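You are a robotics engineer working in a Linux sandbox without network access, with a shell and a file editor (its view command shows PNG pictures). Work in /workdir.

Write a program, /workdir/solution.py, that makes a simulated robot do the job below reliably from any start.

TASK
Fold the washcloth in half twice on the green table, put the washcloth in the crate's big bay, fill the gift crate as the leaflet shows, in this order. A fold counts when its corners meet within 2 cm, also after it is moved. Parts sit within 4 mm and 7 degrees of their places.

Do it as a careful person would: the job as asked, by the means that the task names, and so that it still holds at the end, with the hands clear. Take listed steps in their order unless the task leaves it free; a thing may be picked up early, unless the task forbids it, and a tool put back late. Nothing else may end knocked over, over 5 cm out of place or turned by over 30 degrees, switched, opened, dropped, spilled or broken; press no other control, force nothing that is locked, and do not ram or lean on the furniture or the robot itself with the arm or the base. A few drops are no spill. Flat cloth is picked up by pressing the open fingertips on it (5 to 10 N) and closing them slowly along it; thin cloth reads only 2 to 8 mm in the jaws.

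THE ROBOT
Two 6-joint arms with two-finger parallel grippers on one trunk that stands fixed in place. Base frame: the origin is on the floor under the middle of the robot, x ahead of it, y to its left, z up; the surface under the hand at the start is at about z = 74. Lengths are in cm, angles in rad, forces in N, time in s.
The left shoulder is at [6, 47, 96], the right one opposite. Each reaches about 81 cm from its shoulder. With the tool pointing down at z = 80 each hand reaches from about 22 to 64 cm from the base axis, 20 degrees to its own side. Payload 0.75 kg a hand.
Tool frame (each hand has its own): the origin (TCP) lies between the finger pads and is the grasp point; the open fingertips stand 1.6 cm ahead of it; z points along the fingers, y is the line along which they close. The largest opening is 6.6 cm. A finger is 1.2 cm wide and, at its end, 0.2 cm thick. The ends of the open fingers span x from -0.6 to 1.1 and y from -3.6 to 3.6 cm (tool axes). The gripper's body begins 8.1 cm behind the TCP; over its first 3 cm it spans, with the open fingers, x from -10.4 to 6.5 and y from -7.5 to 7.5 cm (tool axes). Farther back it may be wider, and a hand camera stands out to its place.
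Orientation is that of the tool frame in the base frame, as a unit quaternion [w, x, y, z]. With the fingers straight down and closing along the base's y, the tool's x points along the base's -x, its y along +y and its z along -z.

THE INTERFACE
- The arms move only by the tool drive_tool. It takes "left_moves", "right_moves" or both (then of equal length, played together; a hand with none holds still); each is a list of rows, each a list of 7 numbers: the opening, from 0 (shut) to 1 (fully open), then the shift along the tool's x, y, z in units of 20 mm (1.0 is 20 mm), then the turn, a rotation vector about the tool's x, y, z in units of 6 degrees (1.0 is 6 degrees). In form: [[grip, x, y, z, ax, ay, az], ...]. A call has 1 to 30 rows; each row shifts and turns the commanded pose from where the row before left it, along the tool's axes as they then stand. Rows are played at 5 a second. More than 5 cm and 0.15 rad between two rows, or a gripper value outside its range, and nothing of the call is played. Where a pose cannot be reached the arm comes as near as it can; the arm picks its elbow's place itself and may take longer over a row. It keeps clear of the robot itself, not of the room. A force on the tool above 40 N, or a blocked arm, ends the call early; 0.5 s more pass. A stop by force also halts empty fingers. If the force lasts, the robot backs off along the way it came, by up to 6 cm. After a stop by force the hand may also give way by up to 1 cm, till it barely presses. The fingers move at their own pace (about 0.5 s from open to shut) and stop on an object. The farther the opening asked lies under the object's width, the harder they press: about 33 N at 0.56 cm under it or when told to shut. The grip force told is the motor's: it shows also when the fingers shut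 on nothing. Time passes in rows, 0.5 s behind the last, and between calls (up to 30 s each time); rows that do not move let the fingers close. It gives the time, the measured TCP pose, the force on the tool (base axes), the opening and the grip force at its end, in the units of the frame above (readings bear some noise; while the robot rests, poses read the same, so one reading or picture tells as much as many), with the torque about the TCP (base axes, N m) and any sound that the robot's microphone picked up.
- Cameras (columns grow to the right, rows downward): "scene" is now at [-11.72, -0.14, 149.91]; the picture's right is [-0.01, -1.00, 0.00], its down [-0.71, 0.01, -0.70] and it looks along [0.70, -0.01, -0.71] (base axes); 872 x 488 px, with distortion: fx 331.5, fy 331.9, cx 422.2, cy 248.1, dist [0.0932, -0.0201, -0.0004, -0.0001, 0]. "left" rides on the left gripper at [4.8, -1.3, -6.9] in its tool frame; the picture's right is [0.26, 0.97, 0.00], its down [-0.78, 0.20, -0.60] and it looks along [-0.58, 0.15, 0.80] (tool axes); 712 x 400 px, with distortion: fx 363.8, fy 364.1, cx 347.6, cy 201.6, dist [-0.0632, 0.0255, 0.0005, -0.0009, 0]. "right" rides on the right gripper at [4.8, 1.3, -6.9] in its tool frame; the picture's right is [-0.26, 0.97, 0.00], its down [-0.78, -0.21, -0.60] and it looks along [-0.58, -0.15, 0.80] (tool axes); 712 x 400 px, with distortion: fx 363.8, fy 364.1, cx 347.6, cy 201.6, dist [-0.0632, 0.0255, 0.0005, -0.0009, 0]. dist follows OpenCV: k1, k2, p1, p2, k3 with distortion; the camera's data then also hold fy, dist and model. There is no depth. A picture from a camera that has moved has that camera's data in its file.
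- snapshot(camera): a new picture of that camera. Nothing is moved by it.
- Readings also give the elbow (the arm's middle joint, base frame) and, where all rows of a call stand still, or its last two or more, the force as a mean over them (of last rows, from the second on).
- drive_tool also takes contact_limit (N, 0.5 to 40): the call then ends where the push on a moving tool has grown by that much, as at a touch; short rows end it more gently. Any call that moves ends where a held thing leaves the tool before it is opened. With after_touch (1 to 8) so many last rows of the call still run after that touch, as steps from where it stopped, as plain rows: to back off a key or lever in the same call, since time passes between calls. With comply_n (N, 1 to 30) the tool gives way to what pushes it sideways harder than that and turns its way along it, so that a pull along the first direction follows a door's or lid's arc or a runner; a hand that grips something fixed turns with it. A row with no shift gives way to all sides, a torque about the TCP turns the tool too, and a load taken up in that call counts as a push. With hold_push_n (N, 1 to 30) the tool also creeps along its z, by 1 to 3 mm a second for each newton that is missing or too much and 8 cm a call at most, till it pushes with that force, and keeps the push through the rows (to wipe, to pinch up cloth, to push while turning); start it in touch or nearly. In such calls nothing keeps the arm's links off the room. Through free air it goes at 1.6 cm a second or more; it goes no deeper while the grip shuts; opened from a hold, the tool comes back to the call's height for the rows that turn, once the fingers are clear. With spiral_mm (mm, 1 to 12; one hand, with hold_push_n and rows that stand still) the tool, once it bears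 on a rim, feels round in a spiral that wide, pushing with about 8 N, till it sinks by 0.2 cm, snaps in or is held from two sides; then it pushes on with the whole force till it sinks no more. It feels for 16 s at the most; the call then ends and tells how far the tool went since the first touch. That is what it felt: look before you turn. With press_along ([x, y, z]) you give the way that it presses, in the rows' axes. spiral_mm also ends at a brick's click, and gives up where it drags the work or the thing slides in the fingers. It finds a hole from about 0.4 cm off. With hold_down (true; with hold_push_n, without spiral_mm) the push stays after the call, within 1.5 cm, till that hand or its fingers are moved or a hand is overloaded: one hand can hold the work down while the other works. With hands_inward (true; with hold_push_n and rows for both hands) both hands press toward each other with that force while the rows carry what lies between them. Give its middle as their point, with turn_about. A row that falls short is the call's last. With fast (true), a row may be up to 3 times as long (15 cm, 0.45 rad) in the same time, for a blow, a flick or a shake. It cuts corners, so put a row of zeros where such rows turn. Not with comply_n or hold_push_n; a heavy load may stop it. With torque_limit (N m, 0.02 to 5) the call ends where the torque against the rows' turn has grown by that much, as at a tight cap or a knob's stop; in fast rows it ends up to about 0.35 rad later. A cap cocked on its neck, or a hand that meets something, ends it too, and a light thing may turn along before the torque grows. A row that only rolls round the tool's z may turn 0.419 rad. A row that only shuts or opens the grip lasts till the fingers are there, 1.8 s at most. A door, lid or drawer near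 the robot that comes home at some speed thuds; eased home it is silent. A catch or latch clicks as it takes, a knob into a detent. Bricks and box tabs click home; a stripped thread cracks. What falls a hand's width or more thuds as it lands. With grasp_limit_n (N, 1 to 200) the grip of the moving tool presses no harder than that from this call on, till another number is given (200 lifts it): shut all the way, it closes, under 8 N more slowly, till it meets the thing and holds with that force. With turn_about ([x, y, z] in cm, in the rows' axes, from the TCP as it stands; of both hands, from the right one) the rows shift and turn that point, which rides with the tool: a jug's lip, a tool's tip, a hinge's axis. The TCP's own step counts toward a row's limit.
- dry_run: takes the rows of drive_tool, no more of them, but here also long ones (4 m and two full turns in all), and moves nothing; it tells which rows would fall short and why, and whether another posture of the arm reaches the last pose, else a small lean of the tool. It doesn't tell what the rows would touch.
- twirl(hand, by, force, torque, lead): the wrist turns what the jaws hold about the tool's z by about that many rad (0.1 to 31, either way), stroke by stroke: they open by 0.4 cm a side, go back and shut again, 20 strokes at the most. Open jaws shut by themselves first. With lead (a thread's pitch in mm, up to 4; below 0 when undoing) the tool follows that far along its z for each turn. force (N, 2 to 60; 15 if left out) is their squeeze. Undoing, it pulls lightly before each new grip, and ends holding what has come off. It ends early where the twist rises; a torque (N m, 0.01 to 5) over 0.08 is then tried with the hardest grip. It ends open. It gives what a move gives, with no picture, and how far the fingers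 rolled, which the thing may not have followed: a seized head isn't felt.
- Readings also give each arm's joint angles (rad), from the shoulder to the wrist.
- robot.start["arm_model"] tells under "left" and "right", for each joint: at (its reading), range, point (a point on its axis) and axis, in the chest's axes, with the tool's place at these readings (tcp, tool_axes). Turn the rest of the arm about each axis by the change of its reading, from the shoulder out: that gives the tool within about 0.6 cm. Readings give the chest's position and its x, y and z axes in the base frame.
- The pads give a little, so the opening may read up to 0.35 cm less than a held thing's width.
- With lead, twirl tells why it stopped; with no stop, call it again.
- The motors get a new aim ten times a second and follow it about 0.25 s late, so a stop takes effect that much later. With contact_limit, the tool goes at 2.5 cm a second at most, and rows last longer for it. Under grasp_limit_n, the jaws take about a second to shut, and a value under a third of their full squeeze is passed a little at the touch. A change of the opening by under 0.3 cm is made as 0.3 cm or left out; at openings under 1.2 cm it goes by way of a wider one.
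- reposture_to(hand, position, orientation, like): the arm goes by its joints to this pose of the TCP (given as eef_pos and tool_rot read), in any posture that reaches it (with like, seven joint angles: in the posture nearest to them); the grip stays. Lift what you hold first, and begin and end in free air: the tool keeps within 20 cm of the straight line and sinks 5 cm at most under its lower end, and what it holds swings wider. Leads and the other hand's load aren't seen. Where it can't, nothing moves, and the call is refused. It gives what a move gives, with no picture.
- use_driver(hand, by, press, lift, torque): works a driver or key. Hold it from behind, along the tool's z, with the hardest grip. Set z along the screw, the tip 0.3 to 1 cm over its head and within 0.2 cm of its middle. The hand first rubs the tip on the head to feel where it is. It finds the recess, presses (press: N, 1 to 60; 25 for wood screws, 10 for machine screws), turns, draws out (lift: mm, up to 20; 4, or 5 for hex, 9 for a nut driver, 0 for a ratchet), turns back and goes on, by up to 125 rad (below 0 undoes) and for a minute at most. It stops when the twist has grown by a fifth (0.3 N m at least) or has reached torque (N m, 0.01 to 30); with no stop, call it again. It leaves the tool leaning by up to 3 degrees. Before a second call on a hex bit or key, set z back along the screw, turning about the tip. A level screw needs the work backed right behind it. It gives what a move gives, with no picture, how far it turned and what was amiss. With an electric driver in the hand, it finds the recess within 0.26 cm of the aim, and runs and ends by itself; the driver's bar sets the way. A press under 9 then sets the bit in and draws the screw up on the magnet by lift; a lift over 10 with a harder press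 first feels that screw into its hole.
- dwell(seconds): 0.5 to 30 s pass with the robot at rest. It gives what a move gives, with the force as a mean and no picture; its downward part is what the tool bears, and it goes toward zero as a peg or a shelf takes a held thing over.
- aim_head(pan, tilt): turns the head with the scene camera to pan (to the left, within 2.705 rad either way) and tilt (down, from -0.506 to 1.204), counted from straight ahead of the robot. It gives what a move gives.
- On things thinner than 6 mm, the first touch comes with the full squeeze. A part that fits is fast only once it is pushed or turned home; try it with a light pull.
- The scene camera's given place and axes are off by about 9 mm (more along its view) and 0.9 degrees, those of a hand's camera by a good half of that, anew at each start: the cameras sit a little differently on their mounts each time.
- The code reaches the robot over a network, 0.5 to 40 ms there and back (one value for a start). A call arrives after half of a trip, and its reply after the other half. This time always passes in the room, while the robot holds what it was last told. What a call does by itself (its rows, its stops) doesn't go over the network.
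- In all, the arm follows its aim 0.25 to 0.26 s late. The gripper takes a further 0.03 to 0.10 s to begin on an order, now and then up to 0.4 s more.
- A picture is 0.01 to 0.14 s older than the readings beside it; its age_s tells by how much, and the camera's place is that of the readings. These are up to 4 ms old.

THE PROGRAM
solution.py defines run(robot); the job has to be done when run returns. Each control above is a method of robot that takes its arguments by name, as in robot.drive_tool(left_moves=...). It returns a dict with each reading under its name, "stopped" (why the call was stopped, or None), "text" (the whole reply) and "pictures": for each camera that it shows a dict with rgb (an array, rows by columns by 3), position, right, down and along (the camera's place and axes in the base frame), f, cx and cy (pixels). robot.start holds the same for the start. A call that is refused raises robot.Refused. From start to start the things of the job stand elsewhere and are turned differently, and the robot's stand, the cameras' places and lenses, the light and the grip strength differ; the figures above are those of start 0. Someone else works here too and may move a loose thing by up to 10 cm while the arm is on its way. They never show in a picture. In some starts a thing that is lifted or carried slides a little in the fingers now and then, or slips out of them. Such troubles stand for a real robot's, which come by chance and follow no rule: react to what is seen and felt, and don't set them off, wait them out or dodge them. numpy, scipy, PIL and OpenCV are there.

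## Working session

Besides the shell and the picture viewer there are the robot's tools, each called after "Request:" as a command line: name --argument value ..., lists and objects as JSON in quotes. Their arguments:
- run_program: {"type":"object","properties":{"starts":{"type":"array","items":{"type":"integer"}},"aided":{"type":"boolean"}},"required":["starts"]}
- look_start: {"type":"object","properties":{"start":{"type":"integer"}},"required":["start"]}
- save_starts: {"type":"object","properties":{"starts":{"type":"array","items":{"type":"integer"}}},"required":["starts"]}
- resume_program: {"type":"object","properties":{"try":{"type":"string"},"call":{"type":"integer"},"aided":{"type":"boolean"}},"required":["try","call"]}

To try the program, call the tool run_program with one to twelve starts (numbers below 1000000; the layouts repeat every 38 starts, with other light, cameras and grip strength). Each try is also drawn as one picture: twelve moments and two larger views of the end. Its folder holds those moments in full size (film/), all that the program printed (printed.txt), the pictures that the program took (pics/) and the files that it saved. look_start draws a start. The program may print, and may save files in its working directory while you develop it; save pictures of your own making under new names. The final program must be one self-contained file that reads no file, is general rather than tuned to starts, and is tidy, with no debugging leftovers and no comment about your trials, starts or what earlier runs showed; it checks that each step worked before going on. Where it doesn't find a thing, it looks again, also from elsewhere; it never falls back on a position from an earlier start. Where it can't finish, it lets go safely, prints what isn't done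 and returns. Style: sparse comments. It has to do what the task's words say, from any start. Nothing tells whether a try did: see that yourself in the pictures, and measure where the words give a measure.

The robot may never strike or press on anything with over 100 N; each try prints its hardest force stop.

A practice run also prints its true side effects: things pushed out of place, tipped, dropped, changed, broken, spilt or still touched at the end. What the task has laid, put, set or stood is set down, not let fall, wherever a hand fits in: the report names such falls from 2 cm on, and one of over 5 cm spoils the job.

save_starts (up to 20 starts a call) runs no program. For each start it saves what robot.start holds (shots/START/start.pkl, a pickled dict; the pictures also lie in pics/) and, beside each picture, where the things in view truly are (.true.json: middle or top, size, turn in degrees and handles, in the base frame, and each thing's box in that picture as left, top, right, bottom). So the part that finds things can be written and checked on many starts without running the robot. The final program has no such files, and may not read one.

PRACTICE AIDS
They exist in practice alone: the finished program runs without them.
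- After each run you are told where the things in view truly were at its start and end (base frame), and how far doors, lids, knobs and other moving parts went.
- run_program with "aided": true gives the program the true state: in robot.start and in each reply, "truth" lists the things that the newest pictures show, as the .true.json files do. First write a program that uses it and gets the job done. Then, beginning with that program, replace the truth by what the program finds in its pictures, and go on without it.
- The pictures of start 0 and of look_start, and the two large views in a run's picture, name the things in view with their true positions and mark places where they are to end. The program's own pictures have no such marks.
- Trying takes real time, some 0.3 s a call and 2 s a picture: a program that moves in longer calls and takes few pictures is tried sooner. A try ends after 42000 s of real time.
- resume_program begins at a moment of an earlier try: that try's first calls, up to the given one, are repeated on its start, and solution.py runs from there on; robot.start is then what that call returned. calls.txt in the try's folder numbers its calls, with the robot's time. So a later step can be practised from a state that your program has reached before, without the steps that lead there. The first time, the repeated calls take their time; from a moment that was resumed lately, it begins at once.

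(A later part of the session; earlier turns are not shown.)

```bash
cd /workdir && cat src/d_world.py src/e_setup.py
```

```text
from src.c_robot import *


# Where things are

def boxes_at(T, boxes):
    """Boxes that were moved and turned by quarters."""
    corners = [apply(T, np.reshape(box[:6], (3, 2)).T.astype(float)) for box in boxes]
    return [(*np.c_[P.min(0), P.max(0)].ravel(), box[6]) for P, box in zip(corners, boxes)]


CRATE = [(-10.2, 10.2, -17.1, 17.1, 0, 0.6, "wood"), (-9.6, 9.6, -3.7, -3.1, 0.6, 5.2, "wood"),
         (-10.2, -9.6, -17.1, 17.1, 0, 5.2, "wood"), (9.6, 10.2, -17.1, 17.1, 0, 5.2, "wood"),
         (-9.6, 9.6, -17.1, -16.5, 0, 5.2, "wood"), (-9.6, 9.6, 16.5, 17.1, 0, 5.2, "wood")]
RACK = [(-10.4, 10.4, -5.6, 5.6, 0, 1.4, "rack")]
PLATES = {
    "long": [(-9.5, 9.5, -0.15, 0.15, 0, 2.1, "purple")]
    + [(a, b, -0.15, 0.15, 2.1, 4.2, "purple") for a, b in ((-9.5, -3.45), (-3.05, 3.05), (3.45, 9.5))],
    "short": [(-6.3, 6.3, -0.15, 0.15, 2.2, 4.2, "purple")]
    + [(a, b, -0.15, 0.15, 0, 2.2, "purple") for a, b in ((-6.3, -0.18), (0.18, 6.3))],
    "card": [(-2.5, 2.5, -0.1, 0.1, 0, 5.6, "card")]}
SLOTS = (("long", pose((0, 4.5, 0.4))), ("short", pose((-3.2, 0, 0.4))), ("short", pose((-3.2, -4.5, 0.4))),
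         ("card", pose((7.25, -2.2, 0.4))))


def rack_shape(slots):
    return Shape(RACK + [box for kind, T in slots for box in boxes_at(T, PLATES[kind])])


JARS = {paint: Shape(tubes=[(2.5, 0, 7.05, paint), (1.28, 7.05, 9.76, paint)], step=0.3) for paint in ("orange", "blue")}
JARS |= {paint: Shape(tubes=[(2.6, 0, top, paint)], step=0.3)
         for paint, top in (("pink", 7.4), ("green", 7.4), ("white", 6.4), ("black", 6.4))}
LEAFLET = Shape([(0, 1, -21, 21, 0, 28.2, "card")], step=5)
PLAY = np.radians((0.06, 0.1, 0.1, 0.3, 0.3, 0.3))
PARTS = {"scene": slice(0, 6), "crate": slice(6, 9), "rack": slice(9, 12), "left": slice(12, 30),
         "right": slice(30, 48), "held": slice(48, 54)}


def on_plane(view, camera, uv, z):
    d = view.rays(uv) @ camera[:3, :3].T
    return camera[:3, 3] + d * ((z - camera[2, 3]) / np.minimum(d[..., 2:], -0.05))


def blobs(mask, least=30):
    """Outlines of a mask's patches, the largest first."""
    found = cv2.findContours(mask.astype(np.uint8), cv2.RETR_EXTERNAL, cv2.CHAIN_APPROX_NONE)[0]
    return [c[:, 0].astype(float) for c in sorted(found, key=cv2.contourArea, reverse=True) if cv2.contourArea(c) > least]


def rectangle(P):
    """Middle, length, width and the long side's angle of the smallest rectangle round points."""
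    middle, (a, b), angle = cv2.minAreaRect(P[:, :2].astype(np.float32))
    return vec(*middle), max(a, b), min(a, b), np.radians(angle + 90 * (b > a))


def locate_jar(view, camera, paint, spots):
    """The spot on which a jar's colour best fills its outline without spilling over, and the score."""
    tubes = JARS[paint].tubes
    spots = spots[view.shows(camera, spots + Z * (tubes[-1][2] - 0.3), paint) > 0.5]
    if not len(spots):
        return None, 0.0
    ahead = unit((spots - camera[:3, 3]) * (1, 1, 0))
    frames = np.stack([ahead, np.cross(Z, ahead), np.broadcast_to(Z, ahead.shape)], 1)
    turn = np.linspace(0, 2 * np.pi, 8, endpoint=False)
    inside = [(0.75 * r * np.cos(a), 0.75 * r * np.sin(a), z) for r, _, top, _ in tubes for a in turn
              for z in (top - 0.1, top - 1.2)]
    r, _, top, _ = tubes[-1]
    outside = [((r + 0.9) * np.cos(a), (r + 0.9) * np.sin(a), top + 0.2) for a in np.linspace(-1, 1, 5)]
    outside += [(0, s * (tubes[0][0] + 0.8), tubes[0][2] - d) for s in (-1, 1) for d in (0, 1, 2)]
    foot = [(0, s * 1.6, z) for s in (-1, 0, 1) for z in (0.8, 2, 3.2)]
    def share(P, *paints):
        return view.shows(camera, spots[:, None] + np.array(P) @ frames, *paints).mean(1)

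    score = share(inside, paint) - share(outside, paint) - 0.5 * share(foot, "table") + 0.2 * share(outside, "table")
    return spots[score.argmax()], score.max()


def table_spots(x0, x1, y0, y1, step):
    return np.stack(np.meshgrid(np.arange(x0, x1, step), np.arange(y0, y1, step), [TABLE]), -1).reshape(-1, 3)


class World:
    """A Kalman filter over the crate, the rack, a held thing and the errors of the scene camera and both arms."""

    def __init__(self, body):
        self.body = body
        arm = np.r_[0.4, 0.4, 0.4, np.radians((0.45, 0.45, 0.45, 0.8, 1, 1, 1.5, 1.5, 2.5)), PLAY]
        self.x = np.zeros(54)
        self.cov = np.diag(np.r_[0.6, 0.6, 1.0, [0.01] * 3, np.zeros(6), arm, arm, np.zeros(6)] ** 2)
        for arm in body.arms:
            arm.error = self.x[PARTS[arm.name]]
        self.shapes = {"crate": Shape(CRATE), "rack": rack_shape(SLOTS)}
        self.found, self.jars, self.packed, self.leaflet = set(), {}, {}, None
        self.front = self.right_end = self.holder = self.grip = None
        self.tones = {}

    def look(self, arm=None):
        name = arm.name if arm else "scene"
        view = View(self.body.robot.snapshot(camera=name)["pictures"][name])
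        view.arm = arm
        for other in self.body.arms:
            if other is arm:
                arm.mask_fingers(view)
            else:
                other.mask_arm(view, self.camera(view))
        tone, share = view.table_tone()
        if share > self.tones.get(name, (0, -1))[1]:
            self.tones[name] = tone, share
        view.sort_colours(self.tones[name][0])
        return view

    def hold(self, arm, shape, grip, doubt):
        """From now on a shape rides with a hand, at about the pose grip in its frame; with no hand it stands there."""
        self.drop()
        self.holder, self.grip, self.shapes["held"] = arm, grip, shape
        self.reset("held", 0, doubt)
        if arm:
            arm.load = apply(grip, shape.hull[::1 + len(shape.hull) // 120])

    def drop(self):
        if self.holder:
            self.holder.load = np.zeros((0, 3))
        self.holder = self.grip = None

    def in_hand(self, x=None):
        return self.grip @ twist((self.x if x is None else x)[PARTS["held"]])

    def solids(self, *without):
        """Everything known to stand on the table, as shapes and their poses."""
        things = {name: (self.shapes[name], self.place(name)) for name in self.found}
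        things |= {paint: (JARS[paint], pose(p)) for paint, p in self.jars.items()}
        things |= {paint: (JARS[paint], self.place("crate") @ pose(p)) for paint, p in self.packed.items()}
        if self.leaflet is not None:
            things["leaflet"] = LEAFLET, self.leaflet
        return [thing for name, thing in things.items() if name not in without]

    def clearance(self, P, radius=0.0, without=(), floor=True):
        """How near points come to things; up to 3 cm is told."""
        radius = np.broadcast_to(radius, len(P))
        least = min(3.0, (P[:, 2] - radius).min() - TABLE) if floor else 3.0
        for shape, T in self.solids(*without):
            Q = apply(inv(T), P)
            near = np.linalg.norm(Q - shape.middle, axis=1) - radius < shape.radius + least
            if near.any():
                least = min(least, (shape.distance(Q[near]) - radius[near]).min())
        return least

    def place(self, name, x=None):
        x = self.x if x is None else x
        if name == "held":
            return (self.holder.tool(error=x[PARTS[self.holder.name]]) if self.holder else pose()) @ self.in_hand(x)
        x, y, yaw = x[PARTS[name]]
        return pose((x, y, TABLE), rexp(Z * yaw))

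    def camera(self, view, x=None):
        x = self.x if x is None else x
        if view.arm:
            return view.arm.tool(error=x[PARTS[view.arm.name]]) @ view.arm.mount
        return view.told @ twist(x[PARTS["scene"]])

    def reset(self, name, value, doubt):
        part = PARTS[name]
        self.x[part] = value
        self.cov[part], self.cov[:, part] = 0, 0
        self.cov[part, part] = np.diag(vec(*doubt) ** 2)

    def age(self):
        """The play in a joint is forgotten as the joint moves."""
        for arm in self.body.arms:
            i = np.arange(len(self.x))[PARTS[arm.name]][12:]
            keep = np.exp(-arm.travel / 0.12 - arm.travel.max() / 1.0)
            self.x[i] *= keep
            self.cov[i] *= keep[:, None]
            self.cov[:, i] *= keep
            self.cov[i, i] += (1 - keep ** 2) * PLAY ** 2
            arm.travel = np.zeros(6)

    def relation(self, view, name):
        """A thing's pose in the camera as a function of the state, its slopes, and the doubt about it."""
        def seen(x):
            return inv(self.camera(view, x)) @ self.place(name, x)

        H = slopes(lambda d: seen(self.x + d), len(self.x))
        J = slopes(lambda d: twist(d) @ seen(self.x), 6)
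        noise = J @ np.diag(vec(0.03, 0.03, 0.06, 0.001, 0.001, 0.001) ** 2) @ J.T
        for _, _, top, _ in self.shapes[name].tubes[:1]:
            tilts = 0.03 * np.array([(0, top, 0, 1, 0, 0), (-top, 0, 0, 0, 1, 0)])
            noise += tilts.T @ tilts
        return seen, H, H @ self.cov @ H.T + noise

    def around(self, name):
        """All that may hide a thing or show behind it."""
        held = [(self.shapes["held"], self.place("held"))] if self.grip is not None and name != "held" else []
        return self.solids(name) + held

    def match(self, view, name):
        """A thing's pose in a picture, the information on it, the share of its edges found, and the surprise."""
        self.age()
        seen, _, cov = self.relation(view, name)
        reach = 14 if name == "held" and view.arm else 8
        M, info, share = match_shape(view, self.shapes[name], self.place(name), seen(self.x), cov, self.around(name), reach)
        miss = untwist(inv(seen(self.x)) @ M)
        return M, info, share, miss @ np.linalg.solve(cov, miss)

    def loosen(self, name, times):
        """Allows for a thing having been pushed, or having slid in the fingers."""
        if name != "held":
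            spread = np.diag((1.5, 1.5, 0.08))
        elif self.holder:
            spread = slopes(lambda d: twist(d) @ self.in_hand(), 6) * (0.6, 0.02, 0.6, 0.004, 0.1, 0.004)
        else:
            spread = np.diag((1.0, 1.0, 0, 0, 0, 0))
        self.cov[PARTS[name], PARTS[name]] += times ** 2 * spread @ spread.T

    def observe(self, view, name, least=0.55):
        """Takes in what a picture shows of the crate, the rack or the held thing. Tells whether it was found."""
        M, info, share, surprise = self.match(view, name)
        limit = 12 if view.arm or name == "held" else 4
        stages = ((0.3, 0.75), (1, 0.65))
        if name == "held":
            stages = ((1, 0.75), (3, least))[:2 if self.holder else bool(self.shapes[name].tubes)]
        for times, enough in stages:
            if share >= enough and surprise <= limit:
                break
            cov = self.cov.copy()
            self.loosen(name, times)
            wide = self.match(view, name)
            self.body.note("wide", times, share, surprise, wide[2:])
            if wide[2] > max(0.68 if name == "held" else least, share + (0.15 if surprise <= limit else -0.03)):
                M, info, share, surprise = wide
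            else:
                self.cov = cov
        self.body.note("observe", name, view.arm and view.arm.name, share, surprise, untwist(inv(self.relation(view, name)[0](self.x)) @ M))
        if share < least:
            return False
        start = self.x.copy()
        for _ in range(3):
            seen, H, cov = self.relation(view, name)
            gain = self.cov @ H.T @ np.linalg.inv(cov)
            self.x[:] = start + gain @ (untwist(inv(seen(self.x)) @ M) + H @ (self.x - start))
        self.cov -= gain @ (cov - np.linalg.inv(info + np.linalg.inv(cov))) @ gain.T
        self.cov = (self.cov + self.cov.T) / 2
        return True

    def find(self, view, name):
        """Finds the crate or the rack anywhere in a picture."""
        paints, height, size, turn = {"crate": (("wood",), 3.0, (35, 24), np.pi / 2),
                                      "rack": (("wood", "purple"), 1.5, (22, 14), 0)}[name]
        mask = cv2.morphologyEx(view.mask(*paints).astype(np.uint8), cv2.MORPH_CLOSE, np.ones((3, 3)))
        mask = cv2.morphologyEx(mask, cv2.MORPH_OPEN, np.ones((5, 5)))
        before, tries = (self.x.copy(), self.cov.copy()), []
        for outline in blobs(mask, 300)[:4]:
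            middle, length, width, yaw = rectangle(on_plane(view, self.camera(view), outline, TABLE + height))
            for half in (0, np.pi) if np.abs(vec(length, width) / size - 1).max() < 0.35 else ():
                value = (*middle, (yaw + turn + half + np.pi) % (2 * np.pi) - np.pi)
                self.reset(name, value, (1.5, 1.5, 0.08))
                tries.append((self.match(view, name)[2], value))
        if tries:
            self.reset(name, max(tries)[1], (1.5, 1.5, 0.08))
            if self.observe(view, name):
                self.found.add(name)
                return True
        self.x[:], self.cov = before
        return False

    def track(self, view, name):
        """Looks for the crate or the rack where it stood, and then anywhere."""
        return name in self.found and self.observe(view, name, 0.7) or self.find(view, name)

    def find_table(self, view):
        """The green table's near edge and its right end."""
        spots = table_spots(15, 100, -95, 45, 0.5).reshape(280, 170, 3)
        green = view.shows(self.camera(view), spots, "table", "cloth") > 0.5
        self.front = spots[0, np.argmax(green[130:230].mean(0) > 0.5), 0]
        self.right_end = spots[np.argmax(green[:, 30:].mean(1) > 0.4), 0, 1]

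    def find_leaflet(self, view):
        """The leaflet is a tent whose white front rises from the table."""
        camera, best = self.camera(view), 0.6
        across = np.linspace(-20, 20, 9)
        probes = (([(0.25, y, 0.7) for y in across], "white", 0.2), ([(-0.9, y, 0) for y in across], "table", 0.25),
                  ([(0.36 * z, y, z) for y in across for z in (4, 10, 20)], "white", 0.35),
                  ([(0.36 * z, y, z) for y in (-21.8, 21.8) for z in (2, 5)], "table", 0.2))
        spots = table_spots(45, 95, -35, 40, 0.7)
        spots = spots[view.shows(camera, spots + 2 * Z + 0.7 * X, "table") < 0.5]
        for yaw in range(-30, 31, 2) if len(spots) else ():
            score = sum(weight * view.shows(camera, spots[:, None] + np.array(P) @ rz(yaw).T, paint).mean(1)
                        for P, paint, weight in probes)
            if score.max() > best:
                best, self.leaflet = score.max(), pose(spots[score.argmax()], rz(yaw) @ ry(20))

    def find_jar(self, view, paint):
        """Looks for a jar where it stood and then all over the green table, and takes note of where it stands."""
        camera, known = self.camera(view), self.jars.get(paint)
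        areas = [table_spots(self.front, 100, self.right_end, 30, 0.5)]
        if known is not None:
            areas.insert(0, table_spots(known[0] - 2, known[0] + 2, known[1] - 2, known[1] + 2, 0.4))
        for spots in areas:
            for shape, T in self.solids(*JARS):
                spots = spots[shape.distance(apply(inv(T), spots + 0.3 * Z)) > 1.5]
            if self.leaflet is not None:
                Q = apply(inv(self.leaflet), spots)
                spots = spots[(Q[:, 0] < 0) | (np.abs(Q[:, 1]) > 22)]
            spot, score = locate_jar(view, camera, paint, spots)
            self.body.note("jar", paint, spot, score)
            if score > 0.45:
                T, cov = pose(spot), np.diag(vec(0.5, 0.5, 0.1, 1e-3, 1e-3, 1e-3) ** 2)
                M, _, share = match_shape(view, JARS[paint], T, inv(camera) @ T, cov, self.solids(paint))
                self.body.note("fit", (camera @ M)[:3, 3], share)
                if share > 0.72:
                    self.jars[paint] = vec(*(camera @ M)[:2, 3], TABLE)
                    return True
        return False
from src.d_world import *


# Getting ready

PLATFORM = Shape([(-30, 18.3, -60, 60, 0, 83.1, "black")], step=50)
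PARK = {name: pose((32, 50 * side, 99), DOWN) for name, side in SIDE.items()}
PANS = (-0.1, 0.3, -0.5)


def facing(yaw, lean=0.0):
    """Fingers down, camera looking toward yaw; a lean swings the fingertips that way."""
    return rz(yaw) @ ry(-lean) @ DOWN


def tip_pose(p, R):
    return pose(p - 1.6 * R[:, 2], R)


def bearing(arm, p):
    d = vec(*p[:2]) - shoulder(arm.name)[:2]
    return np.degrees(np.arctan2(d[1], d[0]))


def vantage(arm, target, R, distance, spot=(0, -0.3)):
    """The tool's pose from which the hand's camera shows a target at a spot of its picture."""
    return pose(target - distance * R @ arm.mount[:3, :3] @ unit(vec(*spot, 1)) - R @ arm.mount[:3, 3], R)


def apart(one, other):
    """The distance between two arms' hulls."""
    (P, r), (Q, s) = one, other
    thin = cKDTree(P[r == 0]).query(Q)[0] - s
    thick = np.linalg.norm(P[r > 0][:, None] - Q, axis=2) - r[r > 0][:, None] - s
    return min(thin.min(), thick.min())


class Setup:
    def __init__(self, robot):
        self.body = Body(robot)
        self.world = World(self.body)
        self.left, self.right = self.arms = self.body.arms
        self.pan = None

    def room(self, arm, q, width=None, without=(), floor=True):
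        P, radius = arm.hull(q, width)
        return min(self.world.clearance(P, radius, without, floor), (PLATFORM.distance(P) - radius).min())

    def fits(self, arm, poses, width=None, without=(), least=0.3):
        """Tells whether an arm reaches all the poses and touches nothing there but the table."""
        return all(arm.reaches(T, 0.02) for T in poses) and all(
            self.room(arm, arm.joints(T), width, without, False) > least for T in poses)

    def raised(self, arm, T, height):
        """Joint angles for a pose higher up, and nearer or more upright where it has to be."""
        back = unit((shoulder(arm.name) - T[:3, 3]) * (1, 1, 0))
        up = shifted(T, Z * max(0, height - T[2, 3]))
        upright = pose(up[:3, 3], rexp(np.cross(T[:3, 2], -Z)) @ T[:3, :3])
        poses = (shifted(blend(up, upright, t), back * d) for d in range(0, 20, 2) for t in (0, 0.3, 0.6, 1))
        return arm.joints(next((U for U in poses if arm.reaches(U)), T))

    def route(self, arm, goal):
        """The lowest of a few ways to a goal that keeps clear of things."""
        here, end = arm.target(), arm.joints(goal)
        ends = [(T[:3, 3], self.room(arm, q)) for T, q in ((here, arm.aim), (goal, end))]
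        ways = []
        for height in (0, 84, 89, 94, 100, 107):
            stops = [arm.aim] + [self.raised(arm, T, height) for T in (here, goal) if T[2, 3] < height - 1] + [end]
            spare = min(self.room(arm, q) - min(
                [2.0] + [room - 0.2 + 0.15 * np.linalg.norm(arm.tool(q)[:3, 3] - p) for p, room in ends])
                for a, b in zip(stops, stops[1:]) for q in arm.swing(b, a, step=2.0))
            ways.append((spare, [q for a, b in zip(stops, stops[1:]) for q in arm.swing(b, a, step=4.0, turn=0.135)]))
            if spare >= 0:
                break
        spare, path = max(ways, key=lambda way: way[0])
        if spare < -1.0:
            raise Trouble(f"the {arm.name} arm has no free way")
        return path

    def travel(self, goals, last=None):
        """Takes hands to their goals; one of them may be held back to arrive last."""
        for _ in range(3):
            for arm in goals:
                if arm.lost:
                    self.body.anchor(arm)
            paths = {arm: arm.eased(self.route(arm, goal)) for arm, goal in goals.items()}
            if last:
                wait = max(len(path) for arm, path in paths.items() if arm is not last) + 4 - len(paths[last])
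                paths[last] = [last.aim] * wait + paths[last]
            stopped = self.body.play(paths)
            if not stopped:
                return
            if "left the tool" in stopped:
                raise Slip("something has slipped out of the fingers")
            self.body.play({arm: arm.swing(arm.aim + (0, -0.07, -0.03, 0, 0.1, 0), step=0.9) for arm in goals})
        raise Trouble(f"an arm was stopped on its way ({stopped})")

    def sweep(self, keys, step=1.5, **options):
        """Moves hands in step with each other along straight lines through their poses."""
        paths = {arm: [] for arm in keys}
        chains = {arm: [arm.target(), *poses] for arm, poses in keys.items()}
        for legs in zip(*(zip(chain, chain[1:]) for chain in chains.values())):
            moves = np.array([untwist(inv(A) @ B) for A, B in legs])
            n = int(max(np.linalg.norm(moves[:, :3], axis=1).max() / step,
                        np.linalg.norm(moves[:, 3:], axis=1).max() / 0.12)) + 1
            for arm, (A, B) in zip(keys, legs):
                paths[arm] += [arm.joints(blend(A, B, (i + 1) / n)) for i in range(n)]
        return self.body.play(paths, **options)

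    def park(self, *arms):
        goals = {arm: PARK[arm.name] for arm in arms or self.arms
                 if arm.lost or not np.allclose(arm.target(), PARK[arm.name], atol=0.3)}
        if goals:
            self.travel(goals)

    def gaze(self, pan):
        if pan != self.pan:
            self.pan = pan
            self.body.call("aim_head", pan=pan, tilt=0.85)

    def overlook(self, arm, target, yaw, distance=30):
        """A pose from which a hand's camera shows a target, or None."""
        poses = (vantage(arm, target, facing(yaw, lean), distance) for lean in range(0, 60, 5))
        return next((T for T in poses if arm.reaches(T)), None)

    def other_views(self):
        """Pictures from ever more places, for something that did not show."""
        for arm, x, y in ((self.right, 66, -45), (self.right, 64, -18), (self.right, 40, -33), (self.left, 45, 33),
                          (self.left, 58, 8)):
            T = self.overlook(arm, vec(x, y, TABLE + 3), bearing(arm, (x, y)), 36)
            if T is not None:
                self.park(*(other for other in self.arms if other is not arm))
                self.travel({arm: T})
                yield self.world.look(arm)
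        self.park()
        for pan in (*PANS[1:], PANS[0]):
            self.gaze(pan)
            yield self.world.look()

    def survey(self):
        """With both hands parked, sees where everything stands now. Gives the jars that do not show."""
        world = self.world
        self.park()
        self.gaze(PANS[0])
        view = world.look()
        lost = [name for name in ("crate", "rack") if not world.track(view, name) and name not in world.found]
        if world.front is None:
            world.find_table(view)
        if world.leaflet is None:
            world.find_leaflet(view)
        missing = [paint for paint in JARS if paint not in world.packed and not world.find_jar(view, paint)]
        for name in lost:
            if not any(world.find(view, name) for view in self.other_views()):
                raise Trouble(f"the {name} was not found")
        return missing

    def inspect(self, views):
        """Lets hands look at the crate or the rack: views gives each a name, a target and a heading."""
        goals = {arm: self.overlook(arm, target, yaw) for arm, (_, target, yaw) in views.items()}
        goals = {arm: T for arm, T in goals.items() if T is not None}
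        if goals:
            self.travel(goals)
        for arm in goals:
            self.world.observe(self.world.look(arm), views[arm][0])

    def prepare(self):
        """Finds the things, and learns from several views how far the cameras and arms are off."""
        world = self.world
        self.park()
        for arm in self.arms:
            for yaw in (25, -25, None):
                if arm.fit_mount(world.look(arm)):
                    break
                if yaw is None:
                    raise Trouble(f"the {arm.name} camera does not show the fingers")
                self.travel({arm: pose((40, 35 * arm.side, 96), facing(yaw, -15))})
        self.survey()
        crate, rack = (apply(world.place(name), 3 * Z) for name in ("crate", "rack"))
        for yaw in (0, 80, -80):
            self.inspect({self.left: ("rack", rack, -yaw), self.right: ("crate", crate, yaw)})
        self.park(self.right)
        self.inspect({self.left: ("crate", crate + 10 * Y, -70)})
        world.leaflet = None
```

```bash
cd /workdir && cat src/f_cloth.py
```

```text
from src.e_setup import *


# The washcloth

SHEET = 29.6
SKEW = 28
STRIP = np.array([(x, y, z) for y in np.linspace(-15.4, 15.4, 22) for x in np.linspace(-2, 21, 17)
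                  for z in ((0.5,) if x < 14 else (1.2, 5))])


def sharp_corner(P, corner, inward):
    """Where the two edges that leave a corner of an outline meet."""
    lines = []
    for turn in (45, -45):
        d = rz(turn)[:2, :2] @ inward
        n = vec(-d[1], d[0])
        along, off, fit = (P - corner) @ d, (P - corner) @ n, vec(0, 0)
        for within in (1.5, 0.6, 0.25):
            m = (along > 1) & (along < 6) & (np.abs(off - np.polyval(fit, along)) < np.minimum(within, 0.8 * along))
            if m.sum() < 15 or np.ptp(along[m]) < 1.5:
                return corner
            fit = np.polyfit(along[m], off[m], 1)
        lines.append((n - fit[0] * d, fit[1]))
    return corner + np.linalg.solve([line[0] for line in lines], [line[1] for line in lines])


def squared(P):
    """The frame of the smallest rectangle round an outline, its x most nearly ahead, and the outline in it."""
    middle, _, _, yaw = rectangle(P)
    T = pose((*middle, TABLE), rexp(Z * ((yaw + np.pi / 4) % (np.pi / 2) - np.pi / 4)))
    return T, apply(inv(T), P)


def ends(Q, row, within=1.2):
    """The right and the left end of an outline along one of its rows; NaN where it does not show."""
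    y = Q[np.abs(Q[:, 0] - row) < within, 1]
    return [np.median(y[m]) if m.sum() > 3 else np.nan for m in (y < y.min(initial=99) + 0.8, y > y.max(initial=-99) - 0.8)]


def edge_pose(T, row, y, height, roll, lean):
    """Fingertips at a place of the frame T, closing along its y; a roll swings them that way."""
    return T @ tip_pose(vec(row, y, height), rx(roll) @ facing(0, lean))


def edge_pinch(T, row, edge, lean, opening, bunch, heights, rolls):
    """Poses for a pinch in which one finger pins the cloth while the other pushes its edge up against it."""
    return [edge_pose(T, row, edge - 0.55 + (opening + k * (opening - bunch)) / 2, np.interp(k, (0, 1), heights),
                      np.interp(k, (0, 1), rolls), lean) for k in np.linspace(0, 1, 11)]


def crease_pinch(T, row, edge, lean):
    """The roll keeps the outer finger on the table, where it scoops up the lowest layer too."""
    return edge_pinch(T, row, edge, lean, 6.5, 1.6, (0.6, 0.4), (12, 28))


def fold_way(T, row, right, middle, lean):
    """Poses that carry the strip's right end from above its middle most of the way over to the left end."""
    stop = 2 * middle - right - 7.2
    return [edge_pose(T, row + 0.2, y, height, roll, lean) for y, height, roll in
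            ((middle - 6, 9, 10), (middle - 1, 8.5, 18), (stop - 2, 6.8, 26), (stop, 4.6, 30))]


def followed(before, after):
    """How the left end of an outline has moved."""
    after = after[after[:, 1] > after[:, 1].max() - 9]
    M, tree = pose(Y * (after[:, 1].max() - before[:, 1].max())), cKDTree(before)
    for _ in range(40):
        gap, nearest = tree.query(apply(inv(M), after))
        near = gap <= np.percentile(gap, 90)
        P, Q = before[nearest[near]], after[near]
        C = (P - P.mean(0)).T @ (Q - Q.mean(0))
        R = rexp(Z * np.arctan2(C[0, 1] - C[1, 0], C[0, 0] + C[1, 1]))
        M = pose(Q.mean(0) - R @ P.mean(0), R)
    return M


def off_middle(Q, tips):
    """How far the line midway between an outline's near and far edge lies beyond each fingertip."""
    rows = [(y, Q[np.abs(Q[:, 1] - y) < 0.5, 0]) for y in np.arange(-11.0, 12)]
    middles = [(y, (np.median(x[x < -4]) + np.median(x[x > 4])) / 2) for y, x in rows if (x < -4).any() and (x > 4).any()]
    if len(middles) < 6:
        return np.zeros(len(tips))
    slope, offset = theilslopes(*np.array(middles).T[::-1], method="joint")[:2]
    return offset + slope * tips[:, 1] - tips[:, 0]


def drape_way(arm, T, half, lean):
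    """Poses that lay the hanging cloth down toward the robot; a flat descent keeps its edges from tucking in."""
    return [T @ tip_pose(vec(x, arm.side * half, height), ry(-tilt) @ facing(-90 * arm.side, lean))
            for x, height, tilt in ((19, 15.8, 12), (18, 14.8, 15), (9.6, 11.8, 25), (0, 1.2, 30))]


class Cramped(Trouble):
    pass


class Folding(Setup):
    def outline(self, height, bare=False):
        """The cloth's outline in the scene camera's picture; with bare, only where the table shows beside it."""
        view = self.world.look()
        mask = cv2.morphologyEx(view.mask("cloth").astype(np.uint8), cv2.MORPH_OPEN, np.ones((3, 3)))
        if mask.sum() < 300:
            return np.zeros((0, 3))
        warm = view.img[..., 0] + view.img[..., 1] - 2 * view.img[..., 2]
        level = (np.median(warm[mask > 0]) + np.median(warm[view.mask("table")])) / 2
        warm = np.where(cv2.dilate(mask, np.ones((5, 5))) > 0, warm, 0)
        warm = np.where(cv2.morphologyEx(mask, cv2.MORPH_CLOSE, np.ones((7, 7))) > 0, np.maximum(warm, level + 20), warm)
        uv = (blobs(cv2.resize(warm.astype(np.float32), None, fx=3, fy=3) > level, 0)[0] - 1) / 3
        if bare:
            uv = uv[view.sample(uv, cv2.blur(view.mask("table").astype(np.float32), (7, 7))) > 0.2]
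        return on_plane(view, self.world.camera(view), uv, TABLE + height)

    def pinch(self, poses, outline, opening, bunch, push, least):
        """Presses the open fingertips on the cloth, closes them along it and lifts. Tells whether all hands hold."""
        body = self.body
        above = {arm: shifted(T[0], 3.2 * Z) for arm, T in poses.items()}
        for arm in poses:
            arm.opening = opening
        self.travel(above)
        body.settle(above, 0.2)
        now = self.outline(outline[0, 2] - TABLE, bare=True)
        if len(now) < 50 or np.median(cKDTree(outline).query(now)[0]) > 0.5:
            return False
        stopped = self.sweep({arm: T[:1] for arm, T in poses.items()}, 0.8)
        stopped = stopped or body.play({arm: [arm.aim] * 4 for arm in poses}, hold_push_n=push)
        stopped = stopped or body.play({arm: [arm.joints(U) for U in T[1:] + T[-1:]] for arm, T in poses.items()},
                                       {arm: [*np.linspace(opening, bunch, 11)[1:], 0] for arm in poses},
                                       hold_push_n=push)
        body.note("pinch", stopped, [(untwist(inv(T[-1]) @ arm.tool())[:3], arm.width) for arm, T in poses.items()])
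        if stopped or min(arm.width for arm in poses) < least:
            body.play({arm: [arm.aim] * 2 for arm in poses}, {arm: [opening] for arm in poses})
        stopped = self.sweep({arm: [shifted(T[-1], 3.5 * Z)] for arm, T in poses.items()}, 1.2) or stopped
        for arm in poses:
            body.anchor(arm)
        body.note("lifted", stopped, [arm.width for arm in poses])
        return not stopped and all(least <= arm.width < bunch + 1 for arm in poses)

    def make_room(self):
        """Draws the crate 2 cm away from the cloth, by the wall between its bays."""
        arm, crate = self.right, self.world.place("crate")
        way = [edge_pose(crate, 0, y, height, 0, 5) for y, height in ((0, 8), (0, 3.5), (-3.7, 3.5), (-1, 3.5), (-1, 8))]
        arm.opening = 1.0
        self.travel({arm: way[0]})
        self.sweep({arm: way[1:]}, 0.8)
        self.world.loosen("crate", 0.7)

    def strip_places(self, least):
        """Frames in which the cloth can be laid down as a strip and folded again, the roomiest first."""
        world, places = self.world, []
        crate = world.place("crate")
        finger = np.array([(x, -18.7, 0) for x in (6, 10.5)])
        for yaw in range(-20, 21, 5):
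            for x in np.arange(27.5, 44, 1.5):
                for y in crate[1, 3] + np.arange(33, 41, 0.4):
                    T = pose((x, y, TABLE), rz(yaw))
                    P = apply(T, STRIP)
                    if P[:, 0].min() > world.front + 1:
                        room = min(1.2, world.clearance(P, floor=False) + 0.3,
                                   apply(inv(crate) @ T, finger)[:, 1].min() - 17.0)
                        places.append((room - 0.015 * abs(yaw) - 0.03 * x - 0.02 * y, room, T))
        for _, room, T in sorted(places, key=lambda place: -place[0]):
            if room > least and self.second_plan(T, 6.8, -15.4, 0) is not None:
                yield T

    def second_plan(self, T, row, right, middle):
        """The pinch for the second fold, its lean, and the frame to which the strip is drawn to be within reach."""
        arm = self.right
        for least, lean in ((least, lean) for least in (0.2, -0.2) for lean in (5, 15, 25)):
            pinch = edge_pinch(T, row, right, lean, 5.4, 0.9, (0.3, 0.4), (4, 8))
            for pull in np.arange(0, 13, 1.5) if self.fits(arm, pinch[:1], 5.4, least=least) else ():
                U = T @ pose(-pull * Y)
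                way = fold_way(U, row, right, middle, lean)
                if self.fits(arm, [*way, shifted(way[-1], 6.8 * T[:3, 1] - 2 * Z)], 1) and self.fits(
                        arm, crease_pinch(U, row, middle + 2, max(lean, 12))[::10], 6.5):
                    return pinch, lean, U
        return None

    def drape_plan(self, T, corners, room):
        """For both hands: poses that pinch the cloth on its middle line, and those that lay it down."""
        pinches = {}
        for arm, (near, far) in ((self.left, corners[[0, 3]]), (self.right, corners[[1, 2]])):
            pinches[arm] = []
            for least, inset, lean in product((0.5, 0.1), (3.6, 4.1, 5.45), (9, 13, 5, 17, 21, 25, 29)):
                p = vec(*(near + far) / 2 - arm.side * vec(0.25, inset) + (0.1, 0), 0.25 + 0.45 * np.sin(np.radians(lean - 5)))
                pinch = [T @ tip_pose(p, facing(-90 * arm.side - SKEW * max(0, 1 - k / 9), lean)) @ pose(-0.45 * X)
                         for k in range(11)]
                if self.fits(arm, [pinch[0], pinch[-1]], 5, least=least) and arm.reaches(shifted(pinch[-1], 10 * Z)):
                    pinches[arm].append((pinch, SHEET / 2 - inset - 0.5, lean))
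        for strip in self.strip_places(room) if all(pinches.values()) else ():
            plan = {}
            for arm in self.arms:
                for pinch, half, lean in pinches[arm][:14]:
                    way = drape_way(arm, strip, half, lean)
                    if self.fits(arm, way, 1):
                        plan[arm] = pinch, [shifted(pinch[-1], 10 * Z), *way]
                        break
            if len(plan) == 2:
                return plan
        raise Cramped("there is no room to fold the washcloth")

    def fold_first(self, outline, room, picky):
        """Lifts the cloth by its middle line, so that the halves hang together, and lays it down.
        The fingers start askew: that shifts the halves by what the outer one loses in the second fold."""
        T, Q = squared(outline)
        Q = Q[:, :2]
        corners = np.array([sharp_corner(Q, Q[np.argmax(Q @ d)], -unit(vec(*d)))
                            for d in ((-1, 1), (-1, -1), (1, -1), (1, 1))])
        plan = self.drape_plan(T, corners, room)
        pinches = {arm: plan[arm][0] for arm in plan}
        if self.pinch(pinches, outline, 5.0, 0, 9, 0.15):
            self.drape(T, plan, picky)
        else:
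            self.spread(pinches)

    def drape(self, T, plan, picky):
        pinches = {arm: plan[arm][0] for arm in plan}
        if not self.held_evenly(T, pinches) and picky:
            return self.spread(pinches)
        if not self.sweep({arm: plan[arm][1][:2] for arm in plan}, 2.0):
            self.sweep({arm: plan[arm][1][2:] for arm in plan})
        self.body.play({arm: [arm.aim] * 3 + arm.line(shifted(arm.target(), 4 * Z), step=1.5) for arm in plan},
                       {arm: [1, 1.8] for arm in plan})

    def held_evenly(self, T, pinches):
        """Tells whether both halves are equally long. The hands lean out of the way, so that the far edge shows."""
        keys = {}
        for arm, pinch in pinches.items():
            poses = [shifted(pinch[-1] @ pose(1.6 * Z, ry(-lean)) @ pose(-1.6 * Z), 3.7 * Z) for lean in (22, 15, 8, 0)]
            keys[arm] = [next((U for U in poses if self.fits(arm, [U], 1)), poses[-1])]
        self.sweep(keys)
        tips = apply(inv(T), [apply(arm.tool(), 1.6 * Z) for arm in pinches])
        off = off_middle(apply(inv(T), self.outline(0.3, bare=True)), tips)
        self.body.note("off middle", off, tips)
        return np.abs(off).max() < 1.15

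    def spread(self, pinches):
        """Undoes a pinch: the fingers open while they press, which pushes the cloth flat again."""
        shut = {arm: pinch[-1:] for arm, pinch in pinches.items()}
        if any(arm.opening == 0 for arm in pinches) and not self.sweep(shut, 0.8):
            self.body.play({arm: [arm.aim] * 13 for arm in pinches},
                           {arm: [0, *np.linspace(0.6, OPEN, 11)] for arm in pinches}, hold_push_n=4)
        self.sweep({arm: [shifted(T[0], 5 * Z)] for arm, T in shut.items()}, 1.2)
        for arm in pinches:
            self.body.anchor(arm)

    def fold_second(self, outline):
        """Carries the strip's right end over until the crease lies on the strip's middle."""
        arm = self.right
        T, Q = squared(outline)
        row = Q[:, 0].max() - 6.7
        right, middle = ends(Q, row)[0], np.mean(ends(Q, row + 4))
        plan = self.second_plan(T, row, right, middle)
        if plan is None:
            raise Cramped("there is no room for the second fold")
        pinch, lean, drawn = plan
        if self.pinch({arm: pinch}, outline, 5.4, 0.9, 7, 0.53) and not self.sweep(
                {arm: fold_way(drawn, row, right, middle, lean)[:1]}):
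            T = T @ followed(Q, apply(inv(T), self.outline(outline[0, 2] - TABLE, bare=True)))
            self.body.note("drawn", untwist(inv(drawn) @ T), row, right, middle)
            if not self.sweep({arm: fold_way(T, row, right, middle, lean)[1:]}):
                self.lay_over(T, row, middle)
        self.release(arm, 5.0, 1)

    def lay_over(self, T, row, middle):
        """A high pull rolls the crease on; a low one rolls it only to a known place, and then drags the cloth.
        From that place a last, short high pull brings the ends together."""
        arm = self.right

        def pull(*steps):
            keys = [shifted(arm.target(), T[:3, :3] @ (0, y, z)) for y, z in steps]
            return arm.reaches(keys[-1] @ pose(2.2 * Y)) and not self.sweep({arm: keys}, 0.6)

        def measure():
            Q = apply(inv(T), self.outline(1.2, bare=True))
            return ends(Q[Q[:, 1] < middle + 4], row - 1, 4)[0] - middle, ends(Q, row - 3, 2.5)[1]

        crease, first = measure()
        self.body.note("crease high", crease, first)
        for _ in range(5):
            if not crease < -0.5 or not pull((min(-crease, 1.0), 0)):
                break
            crease = measure()[0]
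            self.body.note("crease high", crease)
        pull((0.4, -2))
        if crease < 0.1:
            for _ in range(5):
                if not pull((0.8, 0)) or not measure()[1] - first < 0.2:
                    break
            pull((0.1, 2), (0.4, 0))

    def release(self, arm, opening, side):
        """Opens while the finger that lies on the cloth stays where it is, and draws back."""
        T, widths = arm.target(), np.linspace(min(arm.width, opening), opening, 5)
        path = [arm.joints(T @ pose(Y * side * (width - widths[0]) / 2)) for width in widths[1:]]
        path += arm.line(arm.tool(path[-1]) @ pose(-7 * Z), start=path[-1])
        self.body.play({arm: path}, {arm: widths[1:]})

    def stow(self, outline):
        """Takes the folded cloth by its last crease and draws it over the crate's rim into the big bay,
        just so far that its loose edges slide down the walls, which square them."""
        arm, world = self.right, self.world
        T, Q = squared(outline)

        def way(x=1.3, end=6.0):
            return [edge_pose(world.place("crate"), x, y, height, roll, 5) for y, height, roll in
                    ((22, 7.3, 10), (14.1, 7.3, 5), (11, 5.6, 5), (8.5, 4.3, 5), (end, 1.9, 8), (6.0, 1.9, 8))]

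        for lean in (5, 12, 19, 26):
            pinch = crease_pinch(T, 0, ends(Q, 0)[0], lean)
            if self.fits(arm, [pinch[0], pinch[-1], shifted(pinch[-1], 3.5 * Z)], 6.5) and self.fits(arm, way(), 1.5):
                break
        else:
            raise Trouble("the folded washcloth is out of reach")
        if self.pinch({arm: pinch}, outline, 6.5, 1.6, 7, 0.7) and not self.sweep({arm: way()[:1]}):
            world.track(world.look(), "crate")
            Q = apply(inv(world.place("crate")), self.outline(1.3))
            corner = max(Q[Q[:, 1] > 26], key=lambda p: p[0] + p[1], default=(8.6, 28.5, 0))
            x = np.clip(10.6 - corner[0], 1.2, 2.7)
            if not self.sweep({arm: way(x)[1:3]}):
                trailing = ends(apply(inv(world.place("crate")), self.outline(5.2)), 7, 3)[1]
                self.body.note("trailing", corner, trailing)
                self.sweep({arm: way(x, np.clip(24.6 - np.nan_to_num(trailing), 3.0, 6.0))[3:]}, 1.0)
        self.release(arm, 6.4, -1)
        arm.opening = OPEN

    def pack_cloth(self):
        """Does to the cloth whatever its shape shows to be next."""
        folds = nudges = 0
        for attempt in range(12):
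            self.survey()
            for pan in PANS:
                self.gaze(pan)
                outline = self.outline((0.3, 0.8, 1.3)[folds])
                if len(outline):
                    break
            else:
                raise Trouble("the washcloth was not found")
            T, Q = squared(outline)
            size = np.ptp(Q[:, :2], axis=0)
            self.body.note("cloth", T[:2, 3], size)
            if folds == 2 and (np.abs(apply(inv(self.world.place("crate")), T[:3, 3])[:2] - (0, 6.7)) < 4).all():
                return
            halved = size < 0.65 * SHEET
            folds = int(halved.sum())
            if (size < np.where(halved, 0.42, 0.85) * SHEET).any() or (halved[1] and not halved[0]):
                raise Trouble("the washcloth lies crumpled")
            try:
                if folds:
                    (self.fold_second, self.stow)[folds - 1](outline)
                else:
                    self.fold_first(outline, -0.5 if nudges else 0.5, picky=attempt < 3 + nudges)
            except Cramped:
                if nudges == 2:
                    raise
                nudges += 1
                self.make_room()
        raise Trouble("the washcloth could not be picked up")
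```

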